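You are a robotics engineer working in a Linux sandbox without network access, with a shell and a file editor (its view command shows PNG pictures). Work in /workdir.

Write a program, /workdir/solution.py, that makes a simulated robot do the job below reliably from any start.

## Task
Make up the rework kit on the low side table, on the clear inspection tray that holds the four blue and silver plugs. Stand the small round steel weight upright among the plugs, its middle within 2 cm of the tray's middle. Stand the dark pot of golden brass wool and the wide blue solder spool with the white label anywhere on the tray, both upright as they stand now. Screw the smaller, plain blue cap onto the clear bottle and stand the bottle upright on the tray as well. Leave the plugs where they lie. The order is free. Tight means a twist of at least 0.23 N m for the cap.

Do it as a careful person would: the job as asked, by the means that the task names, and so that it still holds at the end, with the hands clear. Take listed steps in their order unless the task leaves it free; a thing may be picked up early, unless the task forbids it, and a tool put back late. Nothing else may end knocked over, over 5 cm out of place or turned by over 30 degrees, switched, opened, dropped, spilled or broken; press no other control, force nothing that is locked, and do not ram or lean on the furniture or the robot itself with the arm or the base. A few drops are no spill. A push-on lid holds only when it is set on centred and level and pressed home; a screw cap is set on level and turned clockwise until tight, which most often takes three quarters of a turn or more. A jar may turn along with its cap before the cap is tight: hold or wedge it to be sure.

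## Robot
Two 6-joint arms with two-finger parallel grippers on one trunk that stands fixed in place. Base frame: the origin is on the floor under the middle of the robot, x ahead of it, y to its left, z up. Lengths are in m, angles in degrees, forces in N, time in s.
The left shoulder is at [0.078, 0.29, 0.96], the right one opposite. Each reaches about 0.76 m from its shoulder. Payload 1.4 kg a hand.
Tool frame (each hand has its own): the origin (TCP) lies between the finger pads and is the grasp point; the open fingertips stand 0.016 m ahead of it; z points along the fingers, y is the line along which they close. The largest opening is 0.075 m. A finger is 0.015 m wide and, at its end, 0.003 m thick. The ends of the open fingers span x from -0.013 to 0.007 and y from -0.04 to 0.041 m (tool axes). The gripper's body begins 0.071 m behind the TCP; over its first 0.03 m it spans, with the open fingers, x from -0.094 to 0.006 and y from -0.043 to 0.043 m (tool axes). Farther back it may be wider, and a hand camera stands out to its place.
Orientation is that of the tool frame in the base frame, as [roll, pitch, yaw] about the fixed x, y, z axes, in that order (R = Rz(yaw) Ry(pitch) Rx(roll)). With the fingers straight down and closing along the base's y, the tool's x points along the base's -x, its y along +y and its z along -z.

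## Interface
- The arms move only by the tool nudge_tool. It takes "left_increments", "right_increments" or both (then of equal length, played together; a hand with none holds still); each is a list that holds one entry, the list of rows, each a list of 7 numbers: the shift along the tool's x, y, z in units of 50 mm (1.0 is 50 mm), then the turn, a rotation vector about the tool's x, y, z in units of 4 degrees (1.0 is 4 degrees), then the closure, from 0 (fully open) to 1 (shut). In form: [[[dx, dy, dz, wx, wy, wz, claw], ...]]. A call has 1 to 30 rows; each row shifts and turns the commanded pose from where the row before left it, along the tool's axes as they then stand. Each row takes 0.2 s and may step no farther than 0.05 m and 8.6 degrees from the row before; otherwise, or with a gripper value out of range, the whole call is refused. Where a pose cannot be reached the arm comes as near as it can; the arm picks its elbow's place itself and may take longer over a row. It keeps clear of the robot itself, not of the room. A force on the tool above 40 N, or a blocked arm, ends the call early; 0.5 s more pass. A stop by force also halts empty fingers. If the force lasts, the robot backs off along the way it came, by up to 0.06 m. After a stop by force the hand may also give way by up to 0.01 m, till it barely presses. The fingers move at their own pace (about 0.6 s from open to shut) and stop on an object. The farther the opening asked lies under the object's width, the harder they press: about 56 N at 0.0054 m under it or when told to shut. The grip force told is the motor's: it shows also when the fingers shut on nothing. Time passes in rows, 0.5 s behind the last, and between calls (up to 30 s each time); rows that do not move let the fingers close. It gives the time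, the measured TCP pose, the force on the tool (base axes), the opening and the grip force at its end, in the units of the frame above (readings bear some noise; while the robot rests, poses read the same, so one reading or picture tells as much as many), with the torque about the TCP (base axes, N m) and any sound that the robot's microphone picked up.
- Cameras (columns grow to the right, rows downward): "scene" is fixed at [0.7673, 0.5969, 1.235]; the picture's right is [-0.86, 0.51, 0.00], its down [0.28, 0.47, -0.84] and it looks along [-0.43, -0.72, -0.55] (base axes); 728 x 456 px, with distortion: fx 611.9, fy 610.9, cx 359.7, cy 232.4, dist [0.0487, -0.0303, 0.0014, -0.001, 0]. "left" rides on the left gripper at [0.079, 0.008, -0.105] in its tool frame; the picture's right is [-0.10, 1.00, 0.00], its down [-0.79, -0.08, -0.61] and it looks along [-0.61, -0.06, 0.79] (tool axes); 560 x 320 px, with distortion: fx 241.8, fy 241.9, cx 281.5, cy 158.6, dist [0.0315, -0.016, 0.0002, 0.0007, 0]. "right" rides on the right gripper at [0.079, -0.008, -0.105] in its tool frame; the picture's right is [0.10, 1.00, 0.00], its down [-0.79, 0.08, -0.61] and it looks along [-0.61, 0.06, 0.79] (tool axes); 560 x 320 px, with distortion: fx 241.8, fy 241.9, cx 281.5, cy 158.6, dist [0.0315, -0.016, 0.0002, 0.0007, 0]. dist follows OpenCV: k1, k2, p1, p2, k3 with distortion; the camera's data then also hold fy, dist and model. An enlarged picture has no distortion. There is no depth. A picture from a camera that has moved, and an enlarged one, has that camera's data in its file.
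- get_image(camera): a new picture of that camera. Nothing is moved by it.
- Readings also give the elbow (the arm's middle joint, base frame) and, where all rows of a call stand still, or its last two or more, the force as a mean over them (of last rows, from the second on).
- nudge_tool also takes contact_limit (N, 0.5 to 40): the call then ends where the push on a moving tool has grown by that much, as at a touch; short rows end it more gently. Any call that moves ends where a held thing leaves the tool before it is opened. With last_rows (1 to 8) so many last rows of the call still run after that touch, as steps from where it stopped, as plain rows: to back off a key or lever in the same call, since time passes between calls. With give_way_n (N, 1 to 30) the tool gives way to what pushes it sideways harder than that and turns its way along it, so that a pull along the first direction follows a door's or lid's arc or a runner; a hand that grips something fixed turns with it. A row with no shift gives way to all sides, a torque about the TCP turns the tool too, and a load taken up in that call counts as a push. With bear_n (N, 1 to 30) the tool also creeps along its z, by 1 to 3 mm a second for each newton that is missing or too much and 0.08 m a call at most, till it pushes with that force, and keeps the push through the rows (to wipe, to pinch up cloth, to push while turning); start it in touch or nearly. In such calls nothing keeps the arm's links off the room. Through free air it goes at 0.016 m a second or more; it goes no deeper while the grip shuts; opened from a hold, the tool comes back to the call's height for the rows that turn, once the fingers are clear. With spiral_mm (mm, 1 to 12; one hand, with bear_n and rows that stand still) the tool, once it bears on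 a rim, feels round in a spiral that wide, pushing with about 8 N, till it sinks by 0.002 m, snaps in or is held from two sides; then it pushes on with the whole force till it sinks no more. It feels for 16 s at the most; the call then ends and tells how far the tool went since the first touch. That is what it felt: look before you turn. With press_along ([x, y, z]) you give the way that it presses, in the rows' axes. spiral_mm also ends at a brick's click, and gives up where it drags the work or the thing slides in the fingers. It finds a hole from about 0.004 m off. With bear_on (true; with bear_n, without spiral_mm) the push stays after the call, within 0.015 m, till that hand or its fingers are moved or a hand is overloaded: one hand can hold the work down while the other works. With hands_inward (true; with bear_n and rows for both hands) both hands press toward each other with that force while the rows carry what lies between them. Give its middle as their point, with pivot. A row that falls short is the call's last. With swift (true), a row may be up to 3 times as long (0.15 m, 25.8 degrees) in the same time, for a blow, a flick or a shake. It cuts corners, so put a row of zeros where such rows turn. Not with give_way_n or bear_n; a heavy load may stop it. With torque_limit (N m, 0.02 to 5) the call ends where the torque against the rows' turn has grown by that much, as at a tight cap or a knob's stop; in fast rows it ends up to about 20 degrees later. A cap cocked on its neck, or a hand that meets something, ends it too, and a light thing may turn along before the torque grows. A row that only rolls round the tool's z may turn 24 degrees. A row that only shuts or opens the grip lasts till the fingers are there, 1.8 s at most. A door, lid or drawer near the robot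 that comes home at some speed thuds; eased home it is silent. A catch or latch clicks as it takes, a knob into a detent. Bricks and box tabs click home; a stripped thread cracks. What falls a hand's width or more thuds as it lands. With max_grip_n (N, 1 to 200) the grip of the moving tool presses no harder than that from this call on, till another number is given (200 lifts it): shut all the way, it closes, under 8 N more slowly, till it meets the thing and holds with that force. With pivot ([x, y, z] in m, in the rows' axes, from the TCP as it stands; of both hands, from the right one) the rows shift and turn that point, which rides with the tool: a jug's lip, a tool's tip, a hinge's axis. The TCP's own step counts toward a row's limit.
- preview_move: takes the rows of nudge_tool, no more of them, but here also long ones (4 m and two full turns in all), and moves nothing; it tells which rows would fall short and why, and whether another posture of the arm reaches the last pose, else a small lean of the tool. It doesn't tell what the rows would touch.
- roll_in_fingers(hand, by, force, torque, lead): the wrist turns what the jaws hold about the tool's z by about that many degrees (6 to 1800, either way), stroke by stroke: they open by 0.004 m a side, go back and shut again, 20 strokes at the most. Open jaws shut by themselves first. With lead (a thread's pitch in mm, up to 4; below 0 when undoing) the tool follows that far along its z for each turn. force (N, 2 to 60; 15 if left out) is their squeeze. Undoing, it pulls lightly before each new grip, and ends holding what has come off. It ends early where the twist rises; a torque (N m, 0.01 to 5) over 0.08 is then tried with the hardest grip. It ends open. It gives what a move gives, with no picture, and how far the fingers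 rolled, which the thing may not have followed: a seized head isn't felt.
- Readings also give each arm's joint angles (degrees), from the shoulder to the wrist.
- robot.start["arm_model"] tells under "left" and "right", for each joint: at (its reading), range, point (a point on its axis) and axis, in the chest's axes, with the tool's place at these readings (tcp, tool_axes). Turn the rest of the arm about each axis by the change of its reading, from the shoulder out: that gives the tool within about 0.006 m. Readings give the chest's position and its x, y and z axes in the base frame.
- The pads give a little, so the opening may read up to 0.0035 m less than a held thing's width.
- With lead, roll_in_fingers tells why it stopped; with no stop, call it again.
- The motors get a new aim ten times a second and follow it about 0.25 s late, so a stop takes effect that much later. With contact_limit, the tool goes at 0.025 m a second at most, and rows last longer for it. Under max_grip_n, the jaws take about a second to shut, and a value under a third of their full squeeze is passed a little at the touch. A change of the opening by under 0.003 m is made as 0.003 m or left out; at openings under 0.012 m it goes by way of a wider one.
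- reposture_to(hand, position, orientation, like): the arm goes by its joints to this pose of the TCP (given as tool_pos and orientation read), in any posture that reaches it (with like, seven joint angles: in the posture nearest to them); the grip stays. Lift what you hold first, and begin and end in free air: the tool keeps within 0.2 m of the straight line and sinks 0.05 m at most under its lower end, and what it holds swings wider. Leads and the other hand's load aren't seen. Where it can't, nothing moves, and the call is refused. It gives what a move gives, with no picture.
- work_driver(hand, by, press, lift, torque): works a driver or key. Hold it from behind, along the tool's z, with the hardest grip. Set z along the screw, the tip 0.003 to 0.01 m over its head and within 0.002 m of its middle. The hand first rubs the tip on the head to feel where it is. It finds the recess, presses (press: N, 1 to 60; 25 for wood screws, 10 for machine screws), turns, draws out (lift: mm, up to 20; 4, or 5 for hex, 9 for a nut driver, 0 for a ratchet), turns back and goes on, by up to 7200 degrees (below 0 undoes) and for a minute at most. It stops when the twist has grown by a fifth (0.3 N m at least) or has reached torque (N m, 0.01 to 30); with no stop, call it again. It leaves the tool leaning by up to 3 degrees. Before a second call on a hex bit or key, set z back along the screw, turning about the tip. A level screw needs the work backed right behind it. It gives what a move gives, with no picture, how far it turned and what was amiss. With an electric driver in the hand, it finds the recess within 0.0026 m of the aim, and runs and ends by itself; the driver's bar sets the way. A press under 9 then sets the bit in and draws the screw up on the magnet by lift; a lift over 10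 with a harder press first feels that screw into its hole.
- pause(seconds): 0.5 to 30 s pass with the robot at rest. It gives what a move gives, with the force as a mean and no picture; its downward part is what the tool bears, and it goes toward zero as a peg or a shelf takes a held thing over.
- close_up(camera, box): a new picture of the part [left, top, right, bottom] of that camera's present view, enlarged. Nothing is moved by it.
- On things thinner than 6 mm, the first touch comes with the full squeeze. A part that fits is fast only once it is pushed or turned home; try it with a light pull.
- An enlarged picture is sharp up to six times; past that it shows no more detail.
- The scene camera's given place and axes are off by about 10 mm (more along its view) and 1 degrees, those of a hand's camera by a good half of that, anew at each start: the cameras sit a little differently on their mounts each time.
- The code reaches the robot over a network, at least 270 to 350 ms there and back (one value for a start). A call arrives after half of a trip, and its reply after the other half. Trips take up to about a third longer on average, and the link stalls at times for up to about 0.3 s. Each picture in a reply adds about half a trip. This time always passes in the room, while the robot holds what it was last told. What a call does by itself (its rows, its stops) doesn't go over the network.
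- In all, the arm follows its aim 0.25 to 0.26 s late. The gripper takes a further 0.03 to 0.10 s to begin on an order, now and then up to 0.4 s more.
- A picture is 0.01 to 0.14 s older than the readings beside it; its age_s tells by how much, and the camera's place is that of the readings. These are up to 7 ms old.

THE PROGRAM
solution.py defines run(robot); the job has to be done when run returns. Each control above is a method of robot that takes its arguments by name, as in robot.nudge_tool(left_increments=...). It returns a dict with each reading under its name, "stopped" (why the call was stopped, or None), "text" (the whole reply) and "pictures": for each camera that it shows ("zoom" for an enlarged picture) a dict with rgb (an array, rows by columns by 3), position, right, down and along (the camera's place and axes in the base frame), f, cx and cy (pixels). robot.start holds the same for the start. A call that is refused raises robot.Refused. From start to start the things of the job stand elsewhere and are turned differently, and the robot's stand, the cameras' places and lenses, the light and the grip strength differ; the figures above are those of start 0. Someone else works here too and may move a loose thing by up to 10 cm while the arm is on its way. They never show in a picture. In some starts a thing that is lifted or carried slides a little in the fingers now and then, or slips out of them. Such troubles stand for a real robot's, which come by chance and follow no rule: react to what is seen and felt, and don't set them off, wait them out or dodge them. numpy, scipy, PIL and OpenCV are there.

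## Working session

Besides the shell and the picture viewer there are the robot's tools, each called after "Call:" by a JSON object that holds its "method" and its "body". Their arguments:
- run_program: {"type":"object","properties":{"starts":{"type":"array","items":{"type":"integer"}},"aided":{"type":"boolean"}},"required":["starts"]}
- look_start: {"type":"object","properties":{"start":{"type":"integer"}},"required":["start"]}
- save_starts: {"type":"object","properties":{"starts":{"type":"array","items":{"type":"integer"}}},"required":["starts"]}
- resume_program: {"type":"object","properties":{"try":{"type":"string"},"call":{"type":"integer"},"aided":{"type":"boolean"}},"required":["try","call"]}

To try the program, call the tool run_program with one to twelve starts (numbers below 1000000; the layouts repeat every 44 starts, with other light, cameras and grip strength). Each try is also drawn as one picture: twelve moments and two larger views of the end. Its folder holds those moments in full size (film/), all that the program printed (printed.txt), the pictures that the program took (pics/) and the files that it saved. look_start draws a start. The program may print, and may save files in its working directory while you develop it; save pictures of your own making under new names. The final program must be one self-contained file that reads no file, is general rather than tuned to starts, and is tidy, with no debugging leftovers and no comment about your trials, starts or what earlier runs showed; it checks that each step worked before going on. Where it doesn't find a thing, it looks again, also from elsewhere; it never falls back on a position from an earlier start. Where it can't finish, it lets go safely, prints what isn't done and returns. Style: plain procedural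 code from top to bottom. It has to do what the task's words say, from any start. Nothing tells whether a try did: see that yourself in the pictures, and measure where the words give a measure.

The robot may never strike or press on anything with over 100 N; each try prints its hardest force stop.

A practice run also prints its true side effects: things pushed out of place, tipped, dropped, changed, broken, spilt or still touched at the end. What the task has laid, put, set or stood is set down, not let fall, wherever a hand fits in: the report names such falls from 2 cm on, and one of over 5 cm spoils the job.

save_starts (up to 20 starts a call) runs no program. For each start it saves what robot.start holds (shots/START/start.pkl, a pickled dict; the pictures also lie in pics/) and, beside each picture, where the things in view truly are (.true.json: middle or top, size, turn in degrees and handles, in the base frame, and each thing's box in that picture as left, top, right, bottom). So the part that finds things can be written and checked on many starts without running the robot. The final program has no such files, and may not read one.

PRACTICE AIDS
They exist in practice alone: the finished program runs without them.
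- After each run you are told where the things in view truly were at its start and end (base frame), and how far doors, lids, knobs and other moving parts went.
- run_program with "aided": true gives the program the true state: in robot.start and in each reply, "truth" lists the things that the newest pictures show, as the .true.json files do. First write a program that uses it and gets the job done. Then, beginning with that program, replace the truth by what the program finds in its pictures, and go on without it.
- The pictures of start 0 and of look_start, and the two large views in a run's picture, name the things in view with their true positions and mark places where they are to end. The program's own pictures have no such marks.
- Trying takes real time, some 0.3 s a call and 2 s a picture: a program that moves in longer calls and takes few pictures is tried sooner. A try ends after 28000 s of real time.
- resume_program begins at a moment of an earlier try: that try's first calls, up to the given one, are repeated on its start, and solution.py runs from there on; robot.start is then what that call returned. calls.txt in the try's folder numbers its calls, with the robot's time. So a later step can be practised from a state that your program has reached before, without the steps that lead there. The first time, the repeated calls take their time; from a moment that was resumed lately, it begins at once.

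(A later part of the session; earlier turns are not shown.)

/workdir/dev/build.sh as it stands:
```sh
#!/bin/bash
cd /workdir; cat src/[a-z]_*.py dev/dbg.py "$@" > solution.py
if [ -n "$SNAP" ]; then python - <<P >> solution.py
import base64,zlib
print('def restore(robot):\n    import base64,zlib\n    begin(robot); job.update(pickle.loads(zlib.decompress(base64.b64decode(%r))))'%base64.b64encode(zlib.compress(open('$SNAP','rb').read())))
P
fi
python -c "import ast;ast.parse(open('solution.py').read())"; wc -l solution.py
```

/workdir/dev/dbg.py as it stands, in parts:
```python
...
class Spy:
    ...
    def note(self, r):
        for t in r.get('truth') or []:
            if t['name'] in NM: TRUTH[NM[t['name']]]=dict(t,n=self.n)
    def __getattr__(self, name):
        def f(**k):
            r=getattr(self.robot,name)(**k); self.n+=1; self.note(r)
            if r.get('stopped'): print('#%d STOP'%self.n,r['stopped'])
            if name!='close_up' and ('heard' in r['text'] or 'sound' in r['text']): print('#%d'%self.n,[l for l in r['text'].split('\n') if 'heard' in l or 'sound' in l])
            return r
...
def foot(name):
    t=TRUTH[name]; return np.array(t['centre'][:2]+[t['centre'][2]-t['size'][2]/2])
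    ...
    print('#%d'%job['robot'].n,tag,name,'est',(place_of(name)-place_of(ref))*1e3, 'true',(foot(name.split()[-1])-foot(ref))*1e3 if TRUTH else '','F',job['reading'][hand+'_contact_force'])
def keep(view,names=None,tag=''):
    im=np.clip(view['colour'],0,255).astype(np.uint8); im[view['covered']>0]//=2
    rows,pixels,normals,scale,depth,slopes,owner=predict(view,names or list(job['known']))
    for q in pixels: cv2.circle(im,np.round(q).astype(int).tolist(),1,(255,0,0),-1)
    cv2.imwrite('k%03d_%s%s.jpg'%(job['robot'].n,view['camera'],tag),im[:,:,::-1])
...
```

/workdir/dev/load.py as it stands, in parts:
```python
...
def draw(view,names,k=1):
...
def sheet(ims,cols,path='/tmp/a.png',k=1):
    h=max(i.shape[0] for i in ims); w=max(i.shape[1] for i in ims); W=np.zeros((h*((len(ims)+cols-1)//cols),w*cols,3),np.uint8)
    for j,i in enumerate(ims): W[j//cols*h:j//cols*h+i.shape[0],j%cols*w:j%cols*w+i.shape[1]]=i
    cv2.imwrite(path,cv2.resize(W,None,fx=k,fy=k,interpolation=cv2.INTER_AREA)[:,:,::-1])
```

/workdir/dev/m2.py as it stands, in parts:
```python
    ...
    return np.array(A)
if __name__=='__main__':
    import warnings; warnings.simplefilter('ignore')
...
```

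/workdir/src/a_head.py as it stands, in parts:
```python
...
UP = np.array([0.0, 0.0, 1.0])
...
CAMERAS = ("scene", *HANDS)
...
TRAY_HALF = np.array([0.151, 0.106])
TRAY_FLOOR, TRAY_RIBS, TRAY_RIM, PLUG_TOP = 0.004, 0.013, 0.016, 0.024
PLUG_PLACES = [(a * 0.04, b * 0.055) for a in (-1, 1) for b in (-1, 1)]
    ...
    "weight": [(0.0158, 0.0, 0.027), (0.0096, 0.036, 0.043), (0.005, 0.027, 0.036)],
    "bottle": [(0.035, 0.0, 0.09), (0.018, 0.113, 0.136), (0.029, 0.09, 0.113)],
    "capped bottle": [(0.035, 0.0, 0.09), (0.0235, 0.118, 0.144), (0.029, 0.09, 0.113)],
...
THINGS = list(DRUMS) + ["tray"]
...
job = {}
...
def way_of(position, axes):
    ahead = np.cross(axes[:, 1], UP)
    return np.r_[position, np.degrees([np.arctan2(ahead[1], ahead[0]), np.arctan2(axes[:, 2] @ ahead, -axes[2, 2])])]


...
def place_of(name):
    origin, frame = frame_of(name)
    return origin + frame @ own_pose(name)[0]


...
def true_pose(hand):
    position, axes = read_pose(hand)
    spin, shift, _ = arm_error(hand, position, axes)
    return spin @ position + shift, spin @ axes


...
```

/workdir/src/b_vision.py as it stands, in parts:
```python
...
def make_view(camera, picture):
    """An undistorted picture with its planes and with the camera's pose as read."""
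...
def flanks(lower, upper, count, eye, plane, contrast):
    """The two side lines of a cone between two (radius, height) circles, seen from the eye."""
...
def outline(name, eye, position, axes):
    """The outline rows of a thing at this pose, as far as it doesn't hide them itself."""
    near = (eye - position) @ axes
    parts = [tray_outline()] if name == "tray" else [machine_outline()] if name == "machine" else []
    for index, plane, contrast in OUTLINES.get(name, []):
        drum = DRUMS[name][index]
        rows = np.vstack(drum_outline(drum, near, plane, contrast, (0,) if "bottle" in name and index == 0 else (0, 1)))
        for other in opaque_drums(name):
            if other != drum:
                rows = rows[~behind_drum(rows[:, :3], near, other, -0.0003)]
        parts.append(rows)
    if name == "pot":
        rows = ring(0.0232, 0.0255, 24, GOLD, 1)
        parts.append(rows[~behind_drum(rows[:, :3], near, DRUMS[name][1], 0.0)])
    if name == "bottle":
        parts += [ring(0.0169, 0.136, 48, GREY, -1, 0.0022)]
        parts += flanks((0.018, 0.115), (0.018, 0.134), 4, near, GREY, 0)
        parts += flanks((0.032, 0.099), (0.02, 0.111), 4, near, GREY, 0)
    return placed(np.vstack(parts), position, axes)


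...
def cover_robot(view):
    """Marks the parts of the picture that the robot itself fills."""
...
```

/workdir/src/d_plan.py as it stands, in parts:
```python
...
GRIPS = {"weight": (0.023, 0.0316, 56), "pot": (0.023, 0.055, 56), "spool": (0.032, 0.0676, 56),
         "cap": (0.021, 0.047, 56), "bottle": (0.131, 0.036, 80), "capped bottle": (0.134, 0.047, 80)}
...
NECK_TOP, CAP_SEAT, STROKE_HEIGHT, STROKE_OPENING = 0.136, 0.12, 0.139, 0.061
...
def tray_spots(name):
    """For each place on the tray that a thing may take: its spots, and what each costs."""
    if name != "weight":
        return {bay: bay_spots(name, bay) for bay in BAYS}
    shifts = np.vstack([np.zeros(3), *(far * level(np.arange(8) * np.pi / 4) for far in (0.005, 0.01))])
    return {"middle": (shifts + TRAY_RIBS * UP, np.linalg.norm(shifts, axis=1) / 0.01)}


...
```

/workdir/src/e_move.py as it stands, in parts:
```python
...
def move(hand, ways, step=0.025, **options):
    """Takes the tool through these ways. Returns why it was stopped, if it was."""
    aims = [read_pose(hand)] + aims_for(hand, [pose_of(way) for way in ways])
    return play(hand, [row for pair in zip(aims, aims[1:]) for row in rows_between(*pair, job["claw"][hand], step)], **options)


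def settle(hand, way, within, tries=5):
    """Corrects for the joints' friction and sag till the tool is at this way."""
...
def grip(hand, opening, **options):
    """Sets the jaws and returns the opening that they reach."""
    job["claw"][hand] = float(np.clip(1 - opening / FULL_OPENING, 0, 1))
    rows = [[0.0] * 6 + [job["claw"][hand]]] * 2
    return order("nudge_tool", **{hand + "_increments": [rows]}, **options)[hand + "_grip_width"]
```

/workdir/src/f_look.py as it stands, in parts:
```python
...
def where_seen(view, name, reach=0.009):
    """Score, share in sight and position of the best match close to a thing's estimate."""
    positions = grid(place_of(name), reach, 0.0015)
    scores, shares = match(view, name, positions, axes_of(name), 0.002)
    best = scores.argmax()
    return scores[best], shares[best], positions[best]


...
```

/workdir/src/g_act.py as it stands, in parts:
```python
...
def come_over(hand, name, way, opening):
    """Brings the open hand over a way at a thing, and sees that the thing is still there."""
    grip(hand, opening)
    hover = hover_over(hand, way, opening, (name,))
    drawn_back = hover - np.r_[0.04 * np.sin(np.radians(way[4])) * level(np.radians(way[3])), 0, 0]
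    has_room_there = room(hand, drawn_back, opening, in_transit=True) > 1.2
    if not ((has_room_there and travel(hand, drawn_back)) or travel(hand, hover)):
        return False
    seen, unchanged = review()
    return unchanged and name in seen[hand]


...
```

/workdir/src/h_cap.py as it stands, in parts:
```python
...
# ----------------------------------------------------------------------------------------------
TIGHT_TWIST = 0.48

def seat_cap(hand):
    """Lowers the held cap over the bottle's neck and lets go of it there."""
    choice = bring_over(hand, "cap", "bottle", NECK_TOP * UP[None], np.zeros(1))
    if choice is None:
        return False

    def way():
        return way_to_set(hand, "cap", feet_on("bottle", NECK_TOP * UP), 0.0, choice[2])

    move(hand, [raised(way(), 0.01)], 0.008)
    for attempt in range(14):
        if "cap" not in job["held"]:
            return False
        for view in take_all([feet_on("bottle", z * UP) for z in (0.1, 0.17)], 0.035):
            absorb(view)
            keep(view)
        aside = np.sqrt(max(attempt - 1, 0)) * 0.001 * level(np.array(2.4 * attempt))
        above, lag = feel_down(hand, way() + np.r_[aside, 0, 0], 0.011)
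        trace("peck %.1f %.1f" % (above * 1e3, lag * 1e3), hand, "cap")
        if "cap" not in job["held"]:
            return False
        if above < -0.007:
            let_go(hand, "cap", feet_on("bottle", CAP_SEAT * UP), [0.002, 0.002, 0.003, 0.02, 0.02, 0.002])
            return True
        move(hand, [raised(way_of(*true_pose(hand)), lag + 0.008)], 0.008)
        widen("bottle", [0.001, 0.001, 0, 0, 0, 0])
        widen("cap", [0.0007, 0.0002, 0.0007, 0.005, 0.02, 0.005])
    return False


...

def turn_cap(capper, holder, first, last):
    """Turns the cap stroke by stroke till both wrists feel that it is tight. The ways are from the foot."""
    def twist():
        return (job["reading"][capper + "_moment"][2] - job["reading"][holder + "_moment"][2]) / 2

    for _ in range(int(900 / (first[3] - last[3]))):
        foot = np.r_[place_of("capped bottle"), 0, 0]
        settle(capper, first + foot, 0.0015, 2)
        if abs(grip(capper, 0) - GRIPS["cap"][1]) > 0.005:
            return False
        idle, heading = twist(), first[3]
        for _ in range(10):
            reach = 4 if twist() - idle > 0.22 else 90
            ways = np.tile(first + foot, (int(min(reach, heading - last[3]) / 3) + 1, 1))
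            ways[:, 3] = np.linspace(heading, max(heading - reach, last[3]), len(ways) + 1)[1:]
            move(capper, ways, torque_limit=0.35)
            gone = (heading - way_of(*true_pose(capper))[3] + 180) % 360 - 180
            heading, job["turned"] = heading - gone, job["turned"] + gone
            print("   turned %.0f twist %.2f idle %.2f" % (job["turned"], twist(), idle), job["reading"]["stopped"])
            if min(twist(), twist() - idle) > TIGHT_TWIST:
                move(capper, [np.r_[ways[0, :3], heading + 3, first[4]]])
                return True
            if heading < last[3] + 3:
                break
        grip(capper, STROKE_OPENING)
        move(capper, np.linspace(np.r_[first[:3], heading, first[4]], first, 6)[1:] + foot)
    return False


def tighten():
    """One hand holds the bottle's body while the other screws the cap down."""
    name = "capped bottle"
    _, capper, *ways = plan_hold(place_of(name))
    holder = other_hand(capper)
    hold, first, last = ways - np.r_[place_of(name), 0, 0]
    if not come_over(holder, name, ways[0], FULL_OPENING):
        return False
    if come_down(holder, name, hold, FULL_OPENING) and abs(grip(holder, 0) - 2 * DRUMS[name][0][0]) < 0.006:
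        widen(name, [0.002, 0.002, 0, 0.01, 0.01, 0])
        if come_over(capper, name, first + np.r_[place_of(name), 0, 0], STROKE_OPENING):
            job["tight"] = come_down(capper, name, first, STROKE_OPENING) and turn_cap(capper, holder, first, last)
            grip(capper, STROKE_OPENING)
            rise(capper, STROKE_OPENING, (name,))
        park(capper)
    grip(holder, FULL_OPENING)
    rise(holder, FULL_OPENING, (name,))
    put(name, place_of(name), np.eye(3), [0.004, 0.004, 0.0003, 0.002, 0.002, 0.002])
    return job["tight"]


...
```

View /tmp/a.png

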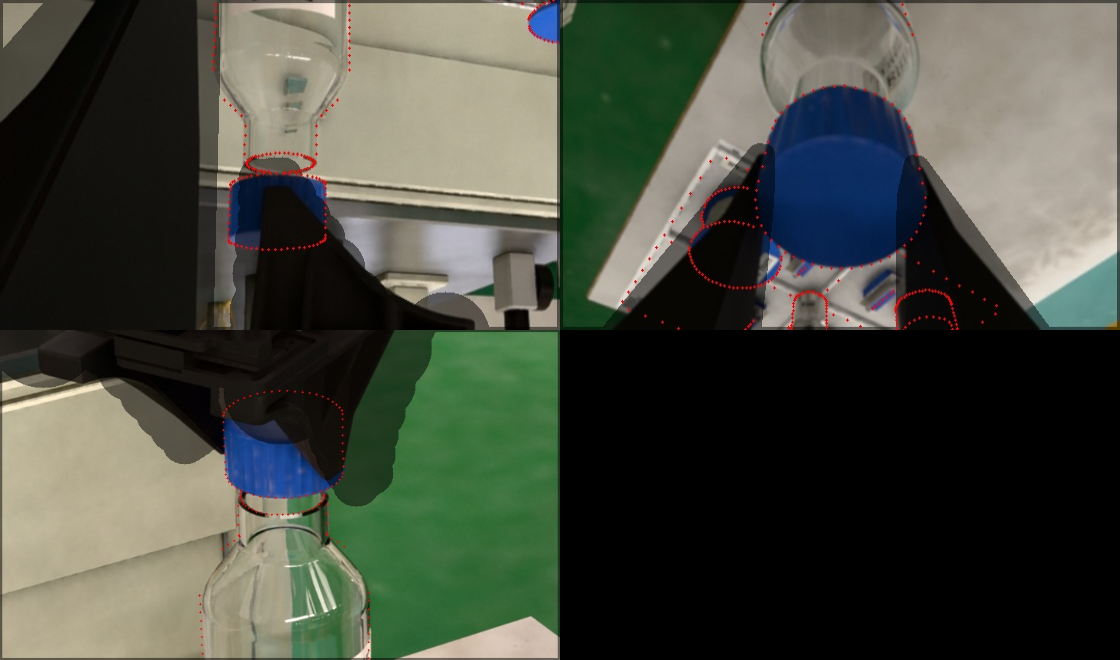

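```bash
cd /workdir/runs/022_start0; ls pics/*.png | sed 's/.*\///;s/_zoom.png//' | tr '\n' ' ' | cut -c1-600; python - <<'E'
import cv2,glob,numpy as np
ims=[cv2.resize(cv2.imread('pics/%03d_zoom.png'%k),(560,320)) for k in (161,183,185,188) if glob.glob('pics/%03d_zoom.png'%k)]
print(len(ims))
while len(ims)<4: ims.append(ims[0]*0)
cv2.imwrite('/tmp/a.png',np.vstack([np.hstack(ims[:2]),np.hstack(ims[2:4])]))
E
```

```text
000_left.png 000_right.png 000_scene.png 004 005 009 010 012 017 018 019 021 026 032 033 034 036 039 052 053 054 059 060 061 063 067 072 073 074 077 079 091 092 093 097 098 099 101 106 113 114 115 117 119 131 132 133 137 138 139 141 146 151 152 153 155 156 158 166 167 168 182 183 184 189 190 191 194 195 196 201 202 203 207 208 209 213 214 215 218 221 225 226 227 230 233 349 350 351 355 356 357 360 364 369 370 371 373 376 458 459 460 463 464 465 467 470 475 476 477 479 482 556 557 558 563 564 565 567 570 575 576 577 579 582 648 649 650 
1
```

View /tmp/a.png

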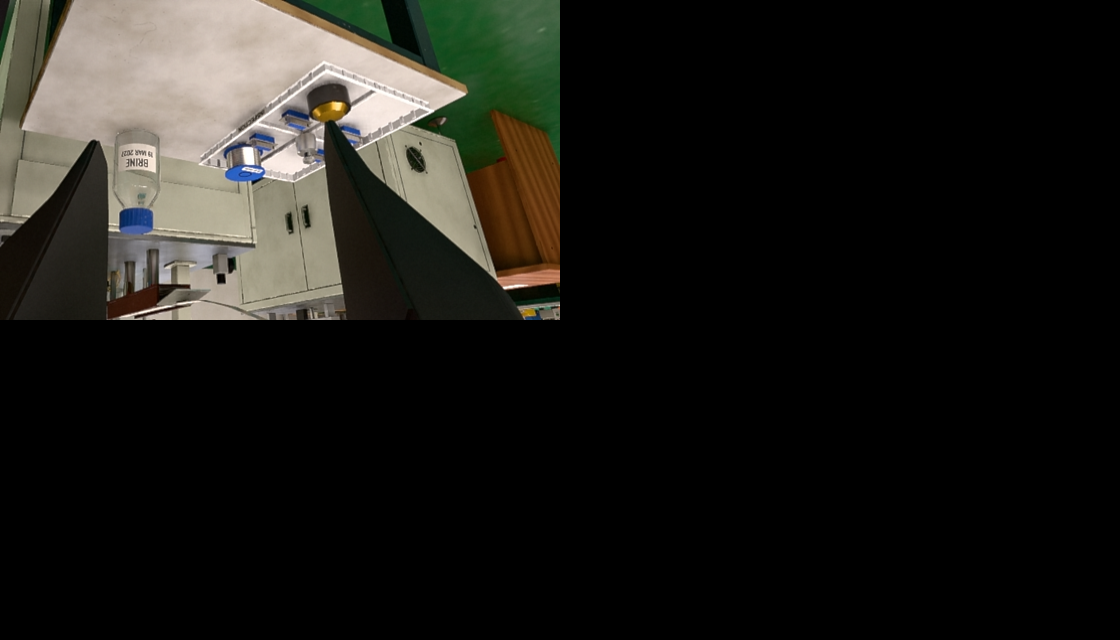

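```bash
cd /workdir; df -h /workdir | tail -1; du -sh runs; python - <<'E'
p='dev/dbg.py'; s=open(p).read()
s=s.replace("            r=getattr(self.robot,name)(**k); self.n+=1; self.note(r)\n","            r=getattr(self.robot,name)(**k); self.n+=1; self.note(r)\n            if name=='close_up': self.pic=r['pictures']['zoom']\n")
s=s.replace("            if r.get('stopped'): print('#%d STOP'%self.n,r['stopped'])","            if r.get('stopped') and 'torque grew' not in r['stopped']: print('#%d STOP'%self.n,r['stopped'])")
s=s.replace("def keep(view,names=None,tag=''):","def keep(view,names=None,tag=''):\n    return")
s+='''_take=take
def take(*a,**k):
    v=_take(*a,**k); v['n']=job['robot'].n; p=dict(job['robot'].pic); p['rgb']=cv2.imencode('.jpg',p['rgb'],[cv2.IMWRITE_JPEG_QUALITY,95])[1]; v['raw']=p; return v
_absorb=absorb
VIEWS=open('views.pkl','wb'); SC=open('scores.txt','w')
def absorb(view):
    before=pickle.dumps({k:v for k,v in job.items() if k not in('robot','reading')})
    r=_absorb(view)
    if 'raw' in view:
        pickle.dump(dict(n=view['n'],camera=view['camera'],pic=view.pop('raw'),job=before,after=job['state'],reading={k:v for k,v in job['reading'].items() if k not in('pictures','text')},truth=dict(TRUTH)),VIEWS); VIEWS.flush()
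        SC.write('%d %s %s\\n'%(view['n'],view['camera'],' '.join('%s%s:%.2f/%.1f'%('+' if n in r else '-',n.replace('capped ','C')[:3],*where_seen(view,n)[:2]) for n in THINGS if n in job['known']))); SC.flush()
    return r
_print=print; LOGF=open('log.txt','w')
def print(*a,**k):
    _print(*a,file=LOGF,flush=True)
    if not str(a[0]).startswith(('#',' ')) or 'STOP' in str(a[0]): _print(*a)
'''
open(p,'w').write(s)

p='src/h_cap.py'; s=open(p).read()
s=s.replace("            keep(view)\n","")
a=s.index('def turn_cap'); b=s.index('def tighten')
s=s[:a]+'''def turn_cap(capper, holder, first, last):
    """Turns the cap stroke by stroke till both wrists feel that it is tight. The ways are from the foot."""
    def twist():
        return (job["reading"][capper + "_moment"][2] - job["reading"][holder + "_moment"][2]) / 2

    is_stiff = False
    for _ in range(int(900 / (first[3] - last[3]))):
        start = first + np.r_[place_of("capped bottle"), 0, 0]
        settle(capper, start, 0.0015, 2)
        if abs(grip(capper, 0) - GRIPS["cap"][1]) > 0.005:
            return False
        idle, gone, stroke = twist(), 0.0, first[3] - last[3]
        for _ in range(30):
            # A stop on torque lets the wrist go slack, so the last part is turned in short steps without one.
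            angles = gone + (np.array([2.0, 4.0]) if is_stiff else np.arange(stroke - gone, 0, -3)[::-1])
            stopped = move(capper, start - np.outer(angles, [0, 0, 0, 1, 0]), **({} if is_stiff else {"torque_limit": 0.3}))
            turned = (start[3] - way_of(*true_pose(capper))[3] + 180) % 360 - 180 - gone
            gone, job["turned"] = gone + turned, job["turned"] + turned
            print("   turned %.0f twist %.2f idle %.2f" % (job["turned"], twist(), idle), bool(stopped))
            if min(twist(), twist() - idle) > TIGHT_TWIST:
                move(capper, [way_of(*true_pose(capper)) + [0, 0, 0, 4, 0]])
                return True
            is_stiff = bool(stopped) or twist() > 0.2 or (is_stiff and turned < 2)
            if gone > stroke - 3:
                break
        grip(capper, STROKE_OPENING)
        move(capper, start - np.outer(np.linspace(gone, 0, 6)[1:], [0, 0, 0, 1, 0]))
    return False


'''+s[b:]
s=s.replace("TIGHT_TWIST = 0.48","TIGHT_TWIST = 0.5")
open(p,'w').write(s)
p='src/g_act.py'; s=open(p).read()
s=s.replace("    return unchanged and name in seen[hand]\n","    return unchanged and any(name in seen[camera] for camera in (CAMERAS if name == \"capped bottle\" else [hand]))\n")
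open(p,'w').write(s)
p='src/a_head.py'; s=open(p).read()
s=s.replace('(0.035, 0.0, 0.09)','(0.0343, 0.0, 0.09)').replace('TRAY_FLOOR, TRAY_RIBS, TRAY_RIM, PLUG_TOP = 0.004, 0.013, 0.016, 0.024','TRAY_FLOOR, TRAY_CROSS, TRAY_RIBS, TRAY_RIM, PLUG_TOP = 0.004, 0.01, 0.013, 0.016, 0.024')
open(p,'w').write(s)
p='src/d_plan.py'; s=open(p).read()
s=s.replace('shifts + TRAY_RIBS * UP','shifts + TRAY_CROSS * UP')
open(p,'w').write(s)
p='src/b_vision.py'; s=open(p).read()
s=s.replace('flanks((0.032, 0.099), (0.02, 0.111)','flanks((0.0308, 0.099), (0.0195, 0.111)')
open(p,'w').write(s)
E
cat > dev/rv.py <<'E'
from load import *
def records(run):
    f=open('/workdir/runs/%s/views.pkl'%run,'rb')
    while True:
        try: yield pickle.load(f)
        except EOFError: return
def view_of(rec,after=False):
    job.clear(); job.update(pickle.loads(rec['job']),reading=rec['reading'])
    if after: job['state']=rec['after']
    p=dict(rec['pic']); p['rgb']=cv2.imdecode(p['rgb'],1); v=make_view(rec['camera'],p); return v
if __name__=='__main__':
    ims=[]; want=list(map(int,sys.argv[2:]))
    for rec in records(sys.argv[1]):
        if rec['n'] in want:
            v=view_of(rec,True); cover_robot(v); im=draw(v,[n for n in THINGS if n in job['known']]); im=cv2.resize(im,(560,320)); cv2.putText(im,'%d %s'%(rec['n'],rec['camera']),(5,20),0,.6,(255,255,0),2); ims.append(im)
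    sheet(ims,2)
E
dev/build.sh
```

```text
/dev/vda        252G  2.6G   79G   4% /
590M	runs
1802 solution.py
```

Call:
{"method": "run_program", "body": {"starts": [1,3,4,6,15,16,19,20,24,30,32,37], "aided": true}}

```text
start 1: the program did not end by itself; ended at 27 s after 9 calls; force stops 0; side effects: none; picture: runs/023_start1/film.png
truly, at the start (base frame, m): test weight middle [0.35, 0.065, 0.682], turned -3.0 degrees; parts tray middle [0.641, -0.03, 0.668], turned 90.0 degrees; brass wool pot middle [0.476, 0.071, 0.678], turned 119.0 degrees; solder spool middle [0.471, -0.035, 0.68], turned -76.0 degrees; brine bottle middle [0.392, -0.168, 0.728], turned -152.0 degrees; cap middle [0.381, -0.03, 0.673], turned 90.0 degrees; data plug middle [0.586, -0.07, 0.674], turned 180.0 degrees; data plug middle [0.586, 0.01, 0.674], turned 180.0 degrees; data plug middle [0.696, -0.07, 0.674], turned -180.0 degrees; data plug middle [0.696, 0.01, 0.674], turned 180.0 degrees
truly, at the end (base frame, m): test weight middle [0.35, 0.065, 0.682], turned -3.0 degrees; parts tray middle [0.641, -0.03, 0.668], turned 90.0 degrees; brass wool pot middle [0.476, 0.071, 0.678], turned 119.0 degrees; solder spool middle [0.471, -0.035, 0.68], turned -76.0 degrees; brine bottle middle [0.392, -0.168, 0.728], turned -152.0 degrees; cap middle [0.381, -0.03, 0.673], turned 90.0 degrees

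start 3: the program did not end by itself; ended at 30 s after 10 calls; force stops 0; side effects: none; picture: runs/023_start3/film.png
truly, at the start (base frame, m): test weight middle [0.382, -0.069, 0.682], turned -138.0 degrees; parts tray middle [0.529, 0.229, 0.668], turned 173.0 degrees; brass wool pot middle [0.465, 0.051, 0.678], turned -53.0 degrees; solder spool middle [0.618, 0.016, 0.68], turned -92.0 degrees; brine bottle middle [0.646, -0.11, 0.728], turned 2.0 degrees; inspection machine take-up spool middle [0.42, 0.349, 1.175], turned to 0.0 degrees (shut 0.0, open 360.0); data plug middle [0.483, 0.179, 0.674], turned -97.0 degrees; data plug middle [0.496, 0.288, 0.674], turned -97.0 degrees; cap middle [0.53, -0.065, 0.673], turned 180.0 degrees; data plug middle [0.563, 0.17, 0.674], turned -97.0 degrees; data plug middle [0.575, 0.279, 0.674], turned -97.0 degrees
truly, at the end (base frame, m): test weight middle [0.382, -0.069, 0.682], turned -138.0 degrees; parts tray middle [0.529, 0.229, 0.668], turned 173.0 degrees; brass wool pot middle [0.465, 0.051, 0.678], turned -53.0 degrees; solder spool middle [0.618, 0.016, 0.68], turned -92.0 degrees; brine bottle middle [0.646, -0.11, 0.728], turned 2.0 degrees; inspection machine take-up spool middle [0.42, 0.349, 1.175], turned to 0.0 degrees (shut 0.0, open 360.0); data plug middle [0.496, 0.288, 0.674], turned -97.0 degrees; data plug middle [0.483, 0.179, 0.674], turned -97.0 degrees; data plug middle [0.575, 0.279, 0.674], turned -97.0 degrees
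truly, parts that move: inspection machine take-up spool turns from 0 (shut) to 360 (open) degrees: 0 at the start, 0 to 0 on the way, 0 at the end

start 4: the program did not end by itself; ended at 30 s after 12 calls; force stops 0; side effects: none; picture: runs/023_start4/film.png
truly, at the start (base frame, m): test weight middle [0.44, 0.131, 0.682], turned -13.0 degrees; parts tray middle [0.71, -0.002, 0.668], turned 90.0 degrees; brass wool pot middle [0.519, 0.144, 0.678], turned -174.0 degrees; solder spool middle [0.544, 0.054, 0.68], turned -146.0 degrees; brine bottle middle [0.428, -0.142, 0.728], turned -48.0 degrees; cap middle [0.45, -0.002, 0.673], turned 90.0 degrees
truly, at the end (base frame, m): test weight middle [0.44, 0.131, 0.682], turned -13.0 degrees; parts tray middle [0.71, -0.002, 0.668], turned 90.0 degrees; brass wool pot middle [0.519, 0.144, 0.678], turned -174.0 degrees; solder spool middle [0.544, 0.054, 0.68], turned -146.0 degrees; brine bottle middle [0.428, -0.142, 0.728], turned -48.0 degrees; cap middle [0.45, -0.002, 0.673], turned 90.0 degrees

start 6: the program ran to its end; ended at 676 s after 295 calls; force stops 0; side effects: none; picture: runs/023_start6/film.png
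truly, at the start (base frame, m): test weight middle [0.346, -0.062, 0.682], turned -27.0 degrees; parts tray middle [0.634, 0.026, 0.668], turned 135.0 degrees; brass wool pot middle [0.45, -0.059, 0.678], turned -38.0 degrees; solder spool middle [0.539, -0.105, 0.68], turned -135.0 degrees; brine bottle middle [0.517, -0.288, 0.728], turned -123.0 degrees; cap middle [0.45, -0.158, 0.673], turned 135.0 degrees; inspection machine take-up spool middle [0.473, 0.021, 1.175], turned to 0.0 degrees (shut 0.0, open 360.0); data plug middle [0.567, 0.016, 0.674], turned -135.0 degrees; data plug middle [0.624, -0.041, 0.674], turned -135.0 degrees; data plug middle [0.645, 0.093, 0.674], turned -135.0 degrees
truly, at the end (base frame, m): test weight middle [0.632, 0.031, 0.692], turned -5.0 degrees; parts tray middle [0.635, 0.026, 0.668], turned 135.0 degrees; brass wool pot middle [0.529, 0.058, 0.682], turned -22.0 degrees; solder spool middle [0.608, 0.132, 0.684], turned -137.0 degrees; brine bottle middle [0.749, -0.008, 0.732], turned -102.0 degrees
truly, parts that move: inspection machine take-up spool turns from 0 (shut) to 360 (open) degrees: 0 at the start, 0 to 0 on the way, 0 at the end
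The weight has moved.
Not done: []

start 15: the program did not end by itself; ended at 8 s after 4 calls; force stops 0; side effects: none; picture: runs/023_start15/film.png
truly, at the start (base frame, m): test weight middle [0.44, 0.031, 0.682], turned -96.0 degrees; parts tray middle [0.66, -0.116, 0.668], turned 90.0 degrees; brass wool pot middle [0.407, -0.041, 0.678], turned 52.0 degrees; solder spool middle [0.5, -0.141, 0.68], turned 180.0 degrees; brine bottle middle [0.393, -0.2, 0.728], turned -60.0 degrees; cap middle [0.4, -0.116, 0.673], turned 90.0 degrees; data plug middle [0.605, -0.156, 0.674], turned -180.0 degrees; data plug middle [0.605, -0.076, 0.674], turned -180.0 degrees; data plug middle [0.715, -0.156, 0.674], turned -180.0 degrees
truly, at the end (base frame, m): test weight middle [0.44, 0.031, 0.682], turned -96.0 degrees; parts tray middle [0.66, -0.116, 0.668], turned 90.0 degrees; brass wool pot middle [0.407, -0.041, 0.678], turned 52.0 degrees; solder spool middle [0.5, -0.141, 0.68], turned 180.0 degrees; brine bottle middle [0.393, -0.2, 0.728], turned -60.0 degrees; cap middle [0.4, -0.116, 0.673], turned 90.0 degrees; data plug middle [0.605, -0.156, 0.674], turned -180.0 degrees; data plug middle [0.605, -0.076, 0.674], turned -180.0 degrees; data plug middle [0.715, -0.156, 0.674], turned -180.0 degrees

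start 16: the program ran to its end; ended at 332 s after 116 calls; force stops 0; side effects: insp plug was pushed out of place; solder spool was let fall 3 cm into its place; picture: runs/023_start16/film.png
truly, at the start (base frame, m): test weight middle [0.487, 0.025, 0.682], turned 113.0 degrees; parts tray middle [0.665, -0.08, 0.668], turned 90.0 degrees; brass wool pot middle [0.419, 0.016, 0.678], turned 93.0 degrees; solder spool middle [0.506, -0.071, 0.68], turned 15.0 degrees; brine bottle middle [0.506, -0.217, 0.728], turned -81.0 degrees; cap middle [0.405, -0.08, 0.673], turned 90.0 degrees; inspection machine take-up spool middle [0.599, 0.03, 1.175], turned to 0.0 degrees (shut 0.0, open 360.0); data plug middle [0.61, -0.04, 0.674], turned -180.0 degrees; data plug middle [0.61, -0.12, 0.674], turned -180.0 degrees
truly, at the end (base frame, m): test weight middle [0.487, 0.025, 0.682], turned 113.0 degrees; parts tray middle [0.665, -0.08, 0.668], turned 90.0 degrees; brass wool pot middle [0.616, 0.019, 0.682], turned 68.0 degrees; solder spool middle [0.543, -0.103, 0.691], turned -40.0 degrees; brine bottle middle [0.506, -0.217, 0.728], turned -81.0 degrees; cap middle [0.405, -0.08, 0.673], turned 90.0 degrees; data plug middle [0.61, -0.04, 0.674], turned -180.0 degrees; data plug middle [0.625, -0.143, 0.673], turned -170.0 degrees; data plug middle [0.72, -0.12, 0.674], turned -180.0 degrees; data plug middle [0.72, -0.04, 0.674], turned -180.0 degrees; low side table middle [0.54, -0.075, 0.33], turned 90.0 degrees; inspection machine take-up spool middle [0.599, 0.03, 1.175], turned to 0.0 degrees (shut 0.0, open 360.0)
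truly, parts that move: inspection machine take-up spool turns from 0 (shut) to 360 (open) degrees: 0 at the start, 0 to 0 on the way, 0 at the end
#30 STOP stopped in row 5 (left hand): the held thing left the tool; the commanded pose is now the measured one
The pot has slipped out of the left hand.
#88 STOP stopped in row 16 (right hand): the held thing left the tool; the commanded pose is now the measured one
The spool has slipped out of the right hand.
Not done: ['weight', 'spool', 'cap']

start 19: the program ran to its end; ended at 619 s after 295 calls; force stops 0; side effects: none; picture: runs/023_start19/film.png
truly, at the start (base frame, m): test weight middle [0.553, 0.131, 0.682], turned 32.0 degrees; parts tray middle [0.699, -0.03, 0.668], turned 90.0 degrees; brass wool pot middle [0.472, 0.047, 0.678], turned 59.0 degrees; solder spool middle [0.542, -0.107, 0.68], turned 93.0 degrees; brine bottle middle [0.424, -0.169, 0.728], turned 130.0 degrees; cap middle [0.439, -0.03, 0.673], turned 90.0 degrees; data plug middle [0.644, -0.07, 0.674], turned 180.0 degrees; data plug middle [0.644, 0.01, 0.674], turned 180.0 degrees
truly, at the end (base frame, m): test weight middle [0.701, -0.03, 0.692], turned 23.0 degrees; parts tray middle [0.699, -0.03, 0.668], turned 90.0 degrees; brass wool pot middle [0.646, 0.071, 0.682], turned 30.0 degrees; solder spool middle [0.636, -0.121, 0.684], turned 97.0 degrees; brine bottle middle [0.746, 0.064, 0.732], turned 163.0 degrees
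truly, parts that move: inspection machine take-up spool turns from 0 (shut) to 360 (open) degrees: 0 at the start, 0 to 0 on the way, 0 at the end
Not done: []

start 20: the program did not end by itself; ended at 56 s after 13 calls; force stops 0; side effects: none; picture: runs/023_start20/film.png
truly, at the start (base frame, m): test weight middle [0.489, -0.018, 0.682], turned 66.0 degrees; parts tray middle [0.69, 0.023, 0.668], turned 124.0 degrees; brass wool pot middle [0.419, -0.082, 0.678], turned 53.0 degrees; solder spool middle [0.54, -0.134, 0.68], turned -114.0 degrees; brine bottle middle [0.519, -0.313, 0.728], turned -132.0 degrees; cap middle [0.485, -0.202, 0.673], turned 135.0 degrees
truly, at the end (base frame, m): test weight middle [0.489, -0.018, 0.682], turned 66.0 degrees; parts tray middle [0.69, 0.023, 0.668], turned 124.0 degrees; brass wool pot middle [0.419, -0.082, 0.678], turned 53.0 degrees; solder spool middle [0.54, -0.134, 0.68], turned -114.0 degrees; brine bottle middle [0.519, -0.313, 0.728], turned -132.0 degrees; cap middle [0.485, -0.202, 0.673], turned 135.0 degrees

start 24: the program crashed; ended at 526 s after 215 calls; force stops 0; side effects: brine bottle tipped; brine bottle/cap is still touched; picture: runs/023_start24/film.png
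truly, at the start (base frame, m): test weight middle [0.332, -0.103, 0.682], turned -77.0 degrees; parts tray middle [0.621, 0.03, 0.668], turned 135.0 degrees; brass wool pot middle [0.469, -0.049, 0.678], turned -135.0 degrees; solder spool middle [0.525, -0.101, 0.68], turned -135.0 degrees; brine bottle middle [0.51, -0.24, 0.728], turned 168.0 degrees; cap middle [0.437, -0.154, 0.673], turned 135.0 degrees; data plug middle [0.554, 0.019, 0.674], turned -135.0 degrees; inspection machine take-up spool middle [0.473, 0.233, 1.175], turned to 0.0 degrees (shut 0.0, open 360.0); data plug middle [0.631, 0.097, 0.674], turned -135.0 degrees; data plug middle [0.61, -0.037, 0.674], turned -135.0 degrees; data plug middle [0.688, 0.04, 0.674], turned -135.0 degrees
truly, at the end (base frame, m): test weight middle [0.332, -0.103, 0.682], turned -77.0 degrees; parts tray middle [0.621, 0.03, 0.668], turned 135.0 degrees; brass wool pot middle [0.642, -0.068, 0.682], turned -102.0 degrees; solder spool middle [0.593, 0.134, 0.684], turned -112.0 degrees; brine bottle middle [0.34, -0.072, 0.806], turned -159.0 degrees; cap middle [0.368, -0.11, 0.852], turned 157.0 degrees; data plug middle [0.554, 0.019, 0.674], turned -135.0 degrees; data plug middle [0.61, -0.037, 0.674], turned -135.0 degrees; data plug middle [0.632, 0.097, 0.674], turned -135.0 degrees; data plug middle [0.688, 0.04, 0.674], turned -135.0 degrees
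truly, parts that move: inspection machine take-up spool turns from 0 (shut) to 360 (open) degrees: 0 at the start, 0 to 0 on the way, 0 at the end
The bottle has moved.
The bottle is no longer where it was.
  return _methods._mean(a, axis=axis, dtype=dtype,
  ret = ret.dtype.type(ret / rcount)
Traceback (most recent call last):
  File "solution.py", line 1779, in run
    try: _run(Spy(robot))
         ~~~~^^^^^^^^^^^^
  File "solution.py", line 1721, in run
    take_stock()
    ~~~~~~~~~~^^
  File "solution.py", line 1786, in take_stock
    _ts(); pickle.dump({k:v for k,v in job.items() if k not in('robot','reading')},open('s%d.pkl'%job['robot'].n,'wb'))
    ~~~^^
  File "solution.py", line 1694, in take_stock
    find_lost()
    ~~~~~~~~~^^
  File "solution.py", line 1377, in find_lost
    search_lost(views, 1 - attempt / 8)
    ~~~~~~~~~~~^^^^^^^^^^^^^^^^^^^^^^^^
  File "solution.py", line 1360, in search_lost
    enter(views, name, position, axes)
    ~~~~~^^^^^^^^^^^^^^^^^^^^^^^^^^^^^
  File "solution.py", line 1325, in enter
    absorb(view)
    ~~~~~~^^^^^^
  File "solution.py", line 1794, in absorb
    r=_absorb(view)
  File "solution.py", line 1291, in absorb
    score, share, position = where_seen(view, name)
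                             ~~~~~~~~~~^^^^^^^^^^^^
  File "solution.py", line 1270, in where_seen
    scores, shares = match(view, name, positions, axes_of(name), 0.002)
                     ~~~~~^^^^^^^^^^^^^^^^^^^^^^^^^^^^^^^^^^^^^^^^^^^^^
  File "solution.py", line 515, in match
    total = (agreement(view, rows, pixels, normals, blur) * shows).sum(1)
             ~~~~~~~~~^^^^^^^^^^^^^^^^^^^^^^^^^^^^^^^^^^^
  File "solution.py", line 494, in agreement
    fields, result = edge_fields(view, blur), np.zeros(pixels.shape[:2], np.float32)
                     ~~~~~~~~~~~^^^^^^^^^^^^
  File "solution.py", line 479, in edge_fields
    blur = 2 ** (round(2 * np.log2(max(blur, 1.0))) / 2)
                 ~~~~~^^^^^^^^^^^^^^^^^^^^^^^^^^^^^
ValueError: cannot convert float NaN to integer

start 30: the program ran to its end; ended at 648 s after 352 calls; force stops 0; side effects: none; picture: runs/023_start30/film.png
truly, at the start (base frame, m): test weight middle [0.398, -0.015, 0.682], turned 148.0 degrees; parts tray middle [0.66, -0.122, 0.668], turned 90.0 degrees; brass wool pot middle [0.499, 0.018, 0.678], turned 139.0 degrees; solder spool middle [0.5, -0.147, 0.68], turned 180.0 degrees; brine bottle middle [0.455, -0.259, 0.728], turned -13.0 degrees; cap middle [0.4, -0.122, 0.673], turned 90.0 degrees; data plug middle [0.605, -0.162, 0.674], turned 180.0 degrees; data plug middle [0.605, -0.082, 0.674], turned 180.0 degrees; data plug middle [0.715, -0.162, 0.674], turned -180.0 degrees; data plug middle [0.715, -0.082, 0.674], turned 180.0 degrees
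truly, at the end (base frame, m): test weight middle [0.661, -0.121, 0.692], turned 84.0 degrees; parts tray middle [0.66, -0.122, 0.668], turned 90.0 degrees; brass wool pot middle [0.613, -0.027, 0.682], turned 117.0 degrees; solder spool middle [0.614, -0.222, 0.684], turned -163.0 degrees; brine bottle middle [0.45, -0.321, 0.725], turned 3.0 degrees; cap middle [0.45, -0.344, 0.786], turned 76.0 degrees; data plug middle [0.605, -0.162, 0.674], turned -180.0 degrees; data plug middle [0.605, -0.082, 0.674], turned -180.0 degrees
truly, parts that move: inspection machine take-up spool turns from 0 (shut) to 360 (open) degrees: 0 at the start, 0 to 0 on the way, 0 at the end
The capped bottle is no longer where it was.
Not done: ['cap']

start 32: the program ran to its end; ended at 602 s after 263 calls; force stops 0; side effects: none; picture: runs/023_start32/film.png
truly, at the start (base frame, m): test weight middle [0.445, -0.038, 0.682], turned -91.0 degrees; parts tray middle [0.66, -0.169, 0.668], turned 90.0 degrees; brass wool pot middle [0.467, -0.116, 0.678], turned 4.0 degrees; solder spool middle [0.494, -0.202, 0.68], turned -3.0 degrees; brine bottle middle [0.42, -0.297, 0.728], turned 9.0 degrees; cap middle [0.4, -0.169, 0.673], turned 90.0 degrees; data plug middle [0.605, -0.209, 0.674], turned 180.0 degrees
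truly, at the end (base frame, m): test weight middle [0.664, -0.168, 0.692], turned -145.0 degrees; parts tray middle [0.66, -0.169, 0.668], turned 90.0 degrees; brass wool pot middle [0.611, -0.074, 0.682], turned -8.0 degrees; solder spool middle [0.613, -0.269, 0.684], turned -8.0 degrees; brine bottle middle [0.718, -0.083, 0.732], turned 18.0 degrees; data plug middle [0.605, -0.209, 0.674], turned -180.0 degrees
truly, parts that move: inspection machine take-up spool turns from 0 (shut) to 360 (open) degrees: 0 at the start, 0 to 0 on the way, 0 at the end
Not done: []

start 37: the program did not end by itself; ended at 7 s after 4 calls; force stops 0; side effects: none; picture: runs/023_start37/film.png
truly, at the start (base frame, m): test weight middle [0.529, 0.052, 0.682], turned 56.0 degrees; parts tray middle [0.674, -0.015, 0.668], turned 91.0 degrees; brass wool pot middle [0.466, 0.172, 0.678], turned 178.0 degrees; solder spool middle [0.448, -0.044, 0.68], turned -176.0 degrees; brine bottle middle [0.349, -0.099, 0.728], turned 136.0 degrees; cap middle [0.359, 0.02, 0.673], turned 90.0 degrees; data plug middle [0.62, -0.056, 0.674], turned -179.0 degrees
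truly, at the end (base frame, m): test weight middle [0.529, 0.052, 0.682], turned 56.0 degrees; parts tray middle [0.674, -0.015, 0.668], turned 91.0 degrees; brass wool pot middle [0.466, 0.172, 0.678], turned 178.0 degrees; solder spool middle [0.448, -0.044, 0.68], turned -176.0 degrees; brine bottle middle [0.349, -0.099, 0.728], turned 136.0 degrees; cap middle [0.359, 0.02, 0.673], turned 90.0 degrees; data plug middle [0.62, -0.056, 0.674], turned -179.0 degrees; data plug middle [0.618, 0.024, 0.674], turned -179.0 degrees
```

```bash
cd /workdir && ls && wc -l src/*.py dev/dbg.py && ls runs | tail -20 && free -m && nproc
```

```text
bak
dev
pics
runs
shots
solution.py
src
start0
summ.py
summ2.py
  262 src/a_head.py
  384 src/b_vision.py
  132 src/c_body.py
  261 src/d_plan.py
  125 src/e_move.py
  248 src/f_look.py
  139 src/g_act.py
  106 src/h_cap.py
   65 src/z_run.py
   80 dev/dbg.py
 1802 total
016_start1
017_start0
018_start0
019_start0
020_start0
021_start0
022_start0
022_start5
023_start1
023_start15
023_start16
023_start19
023_start20
023_start24
023_start3
023_start30
023_start32
023_start37
023_start4
023_start6
               total        used        free      shared  buff/cache   available
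Mem:            3984         360        3566          13         279        3623
Swap:              0           0           0
2
```

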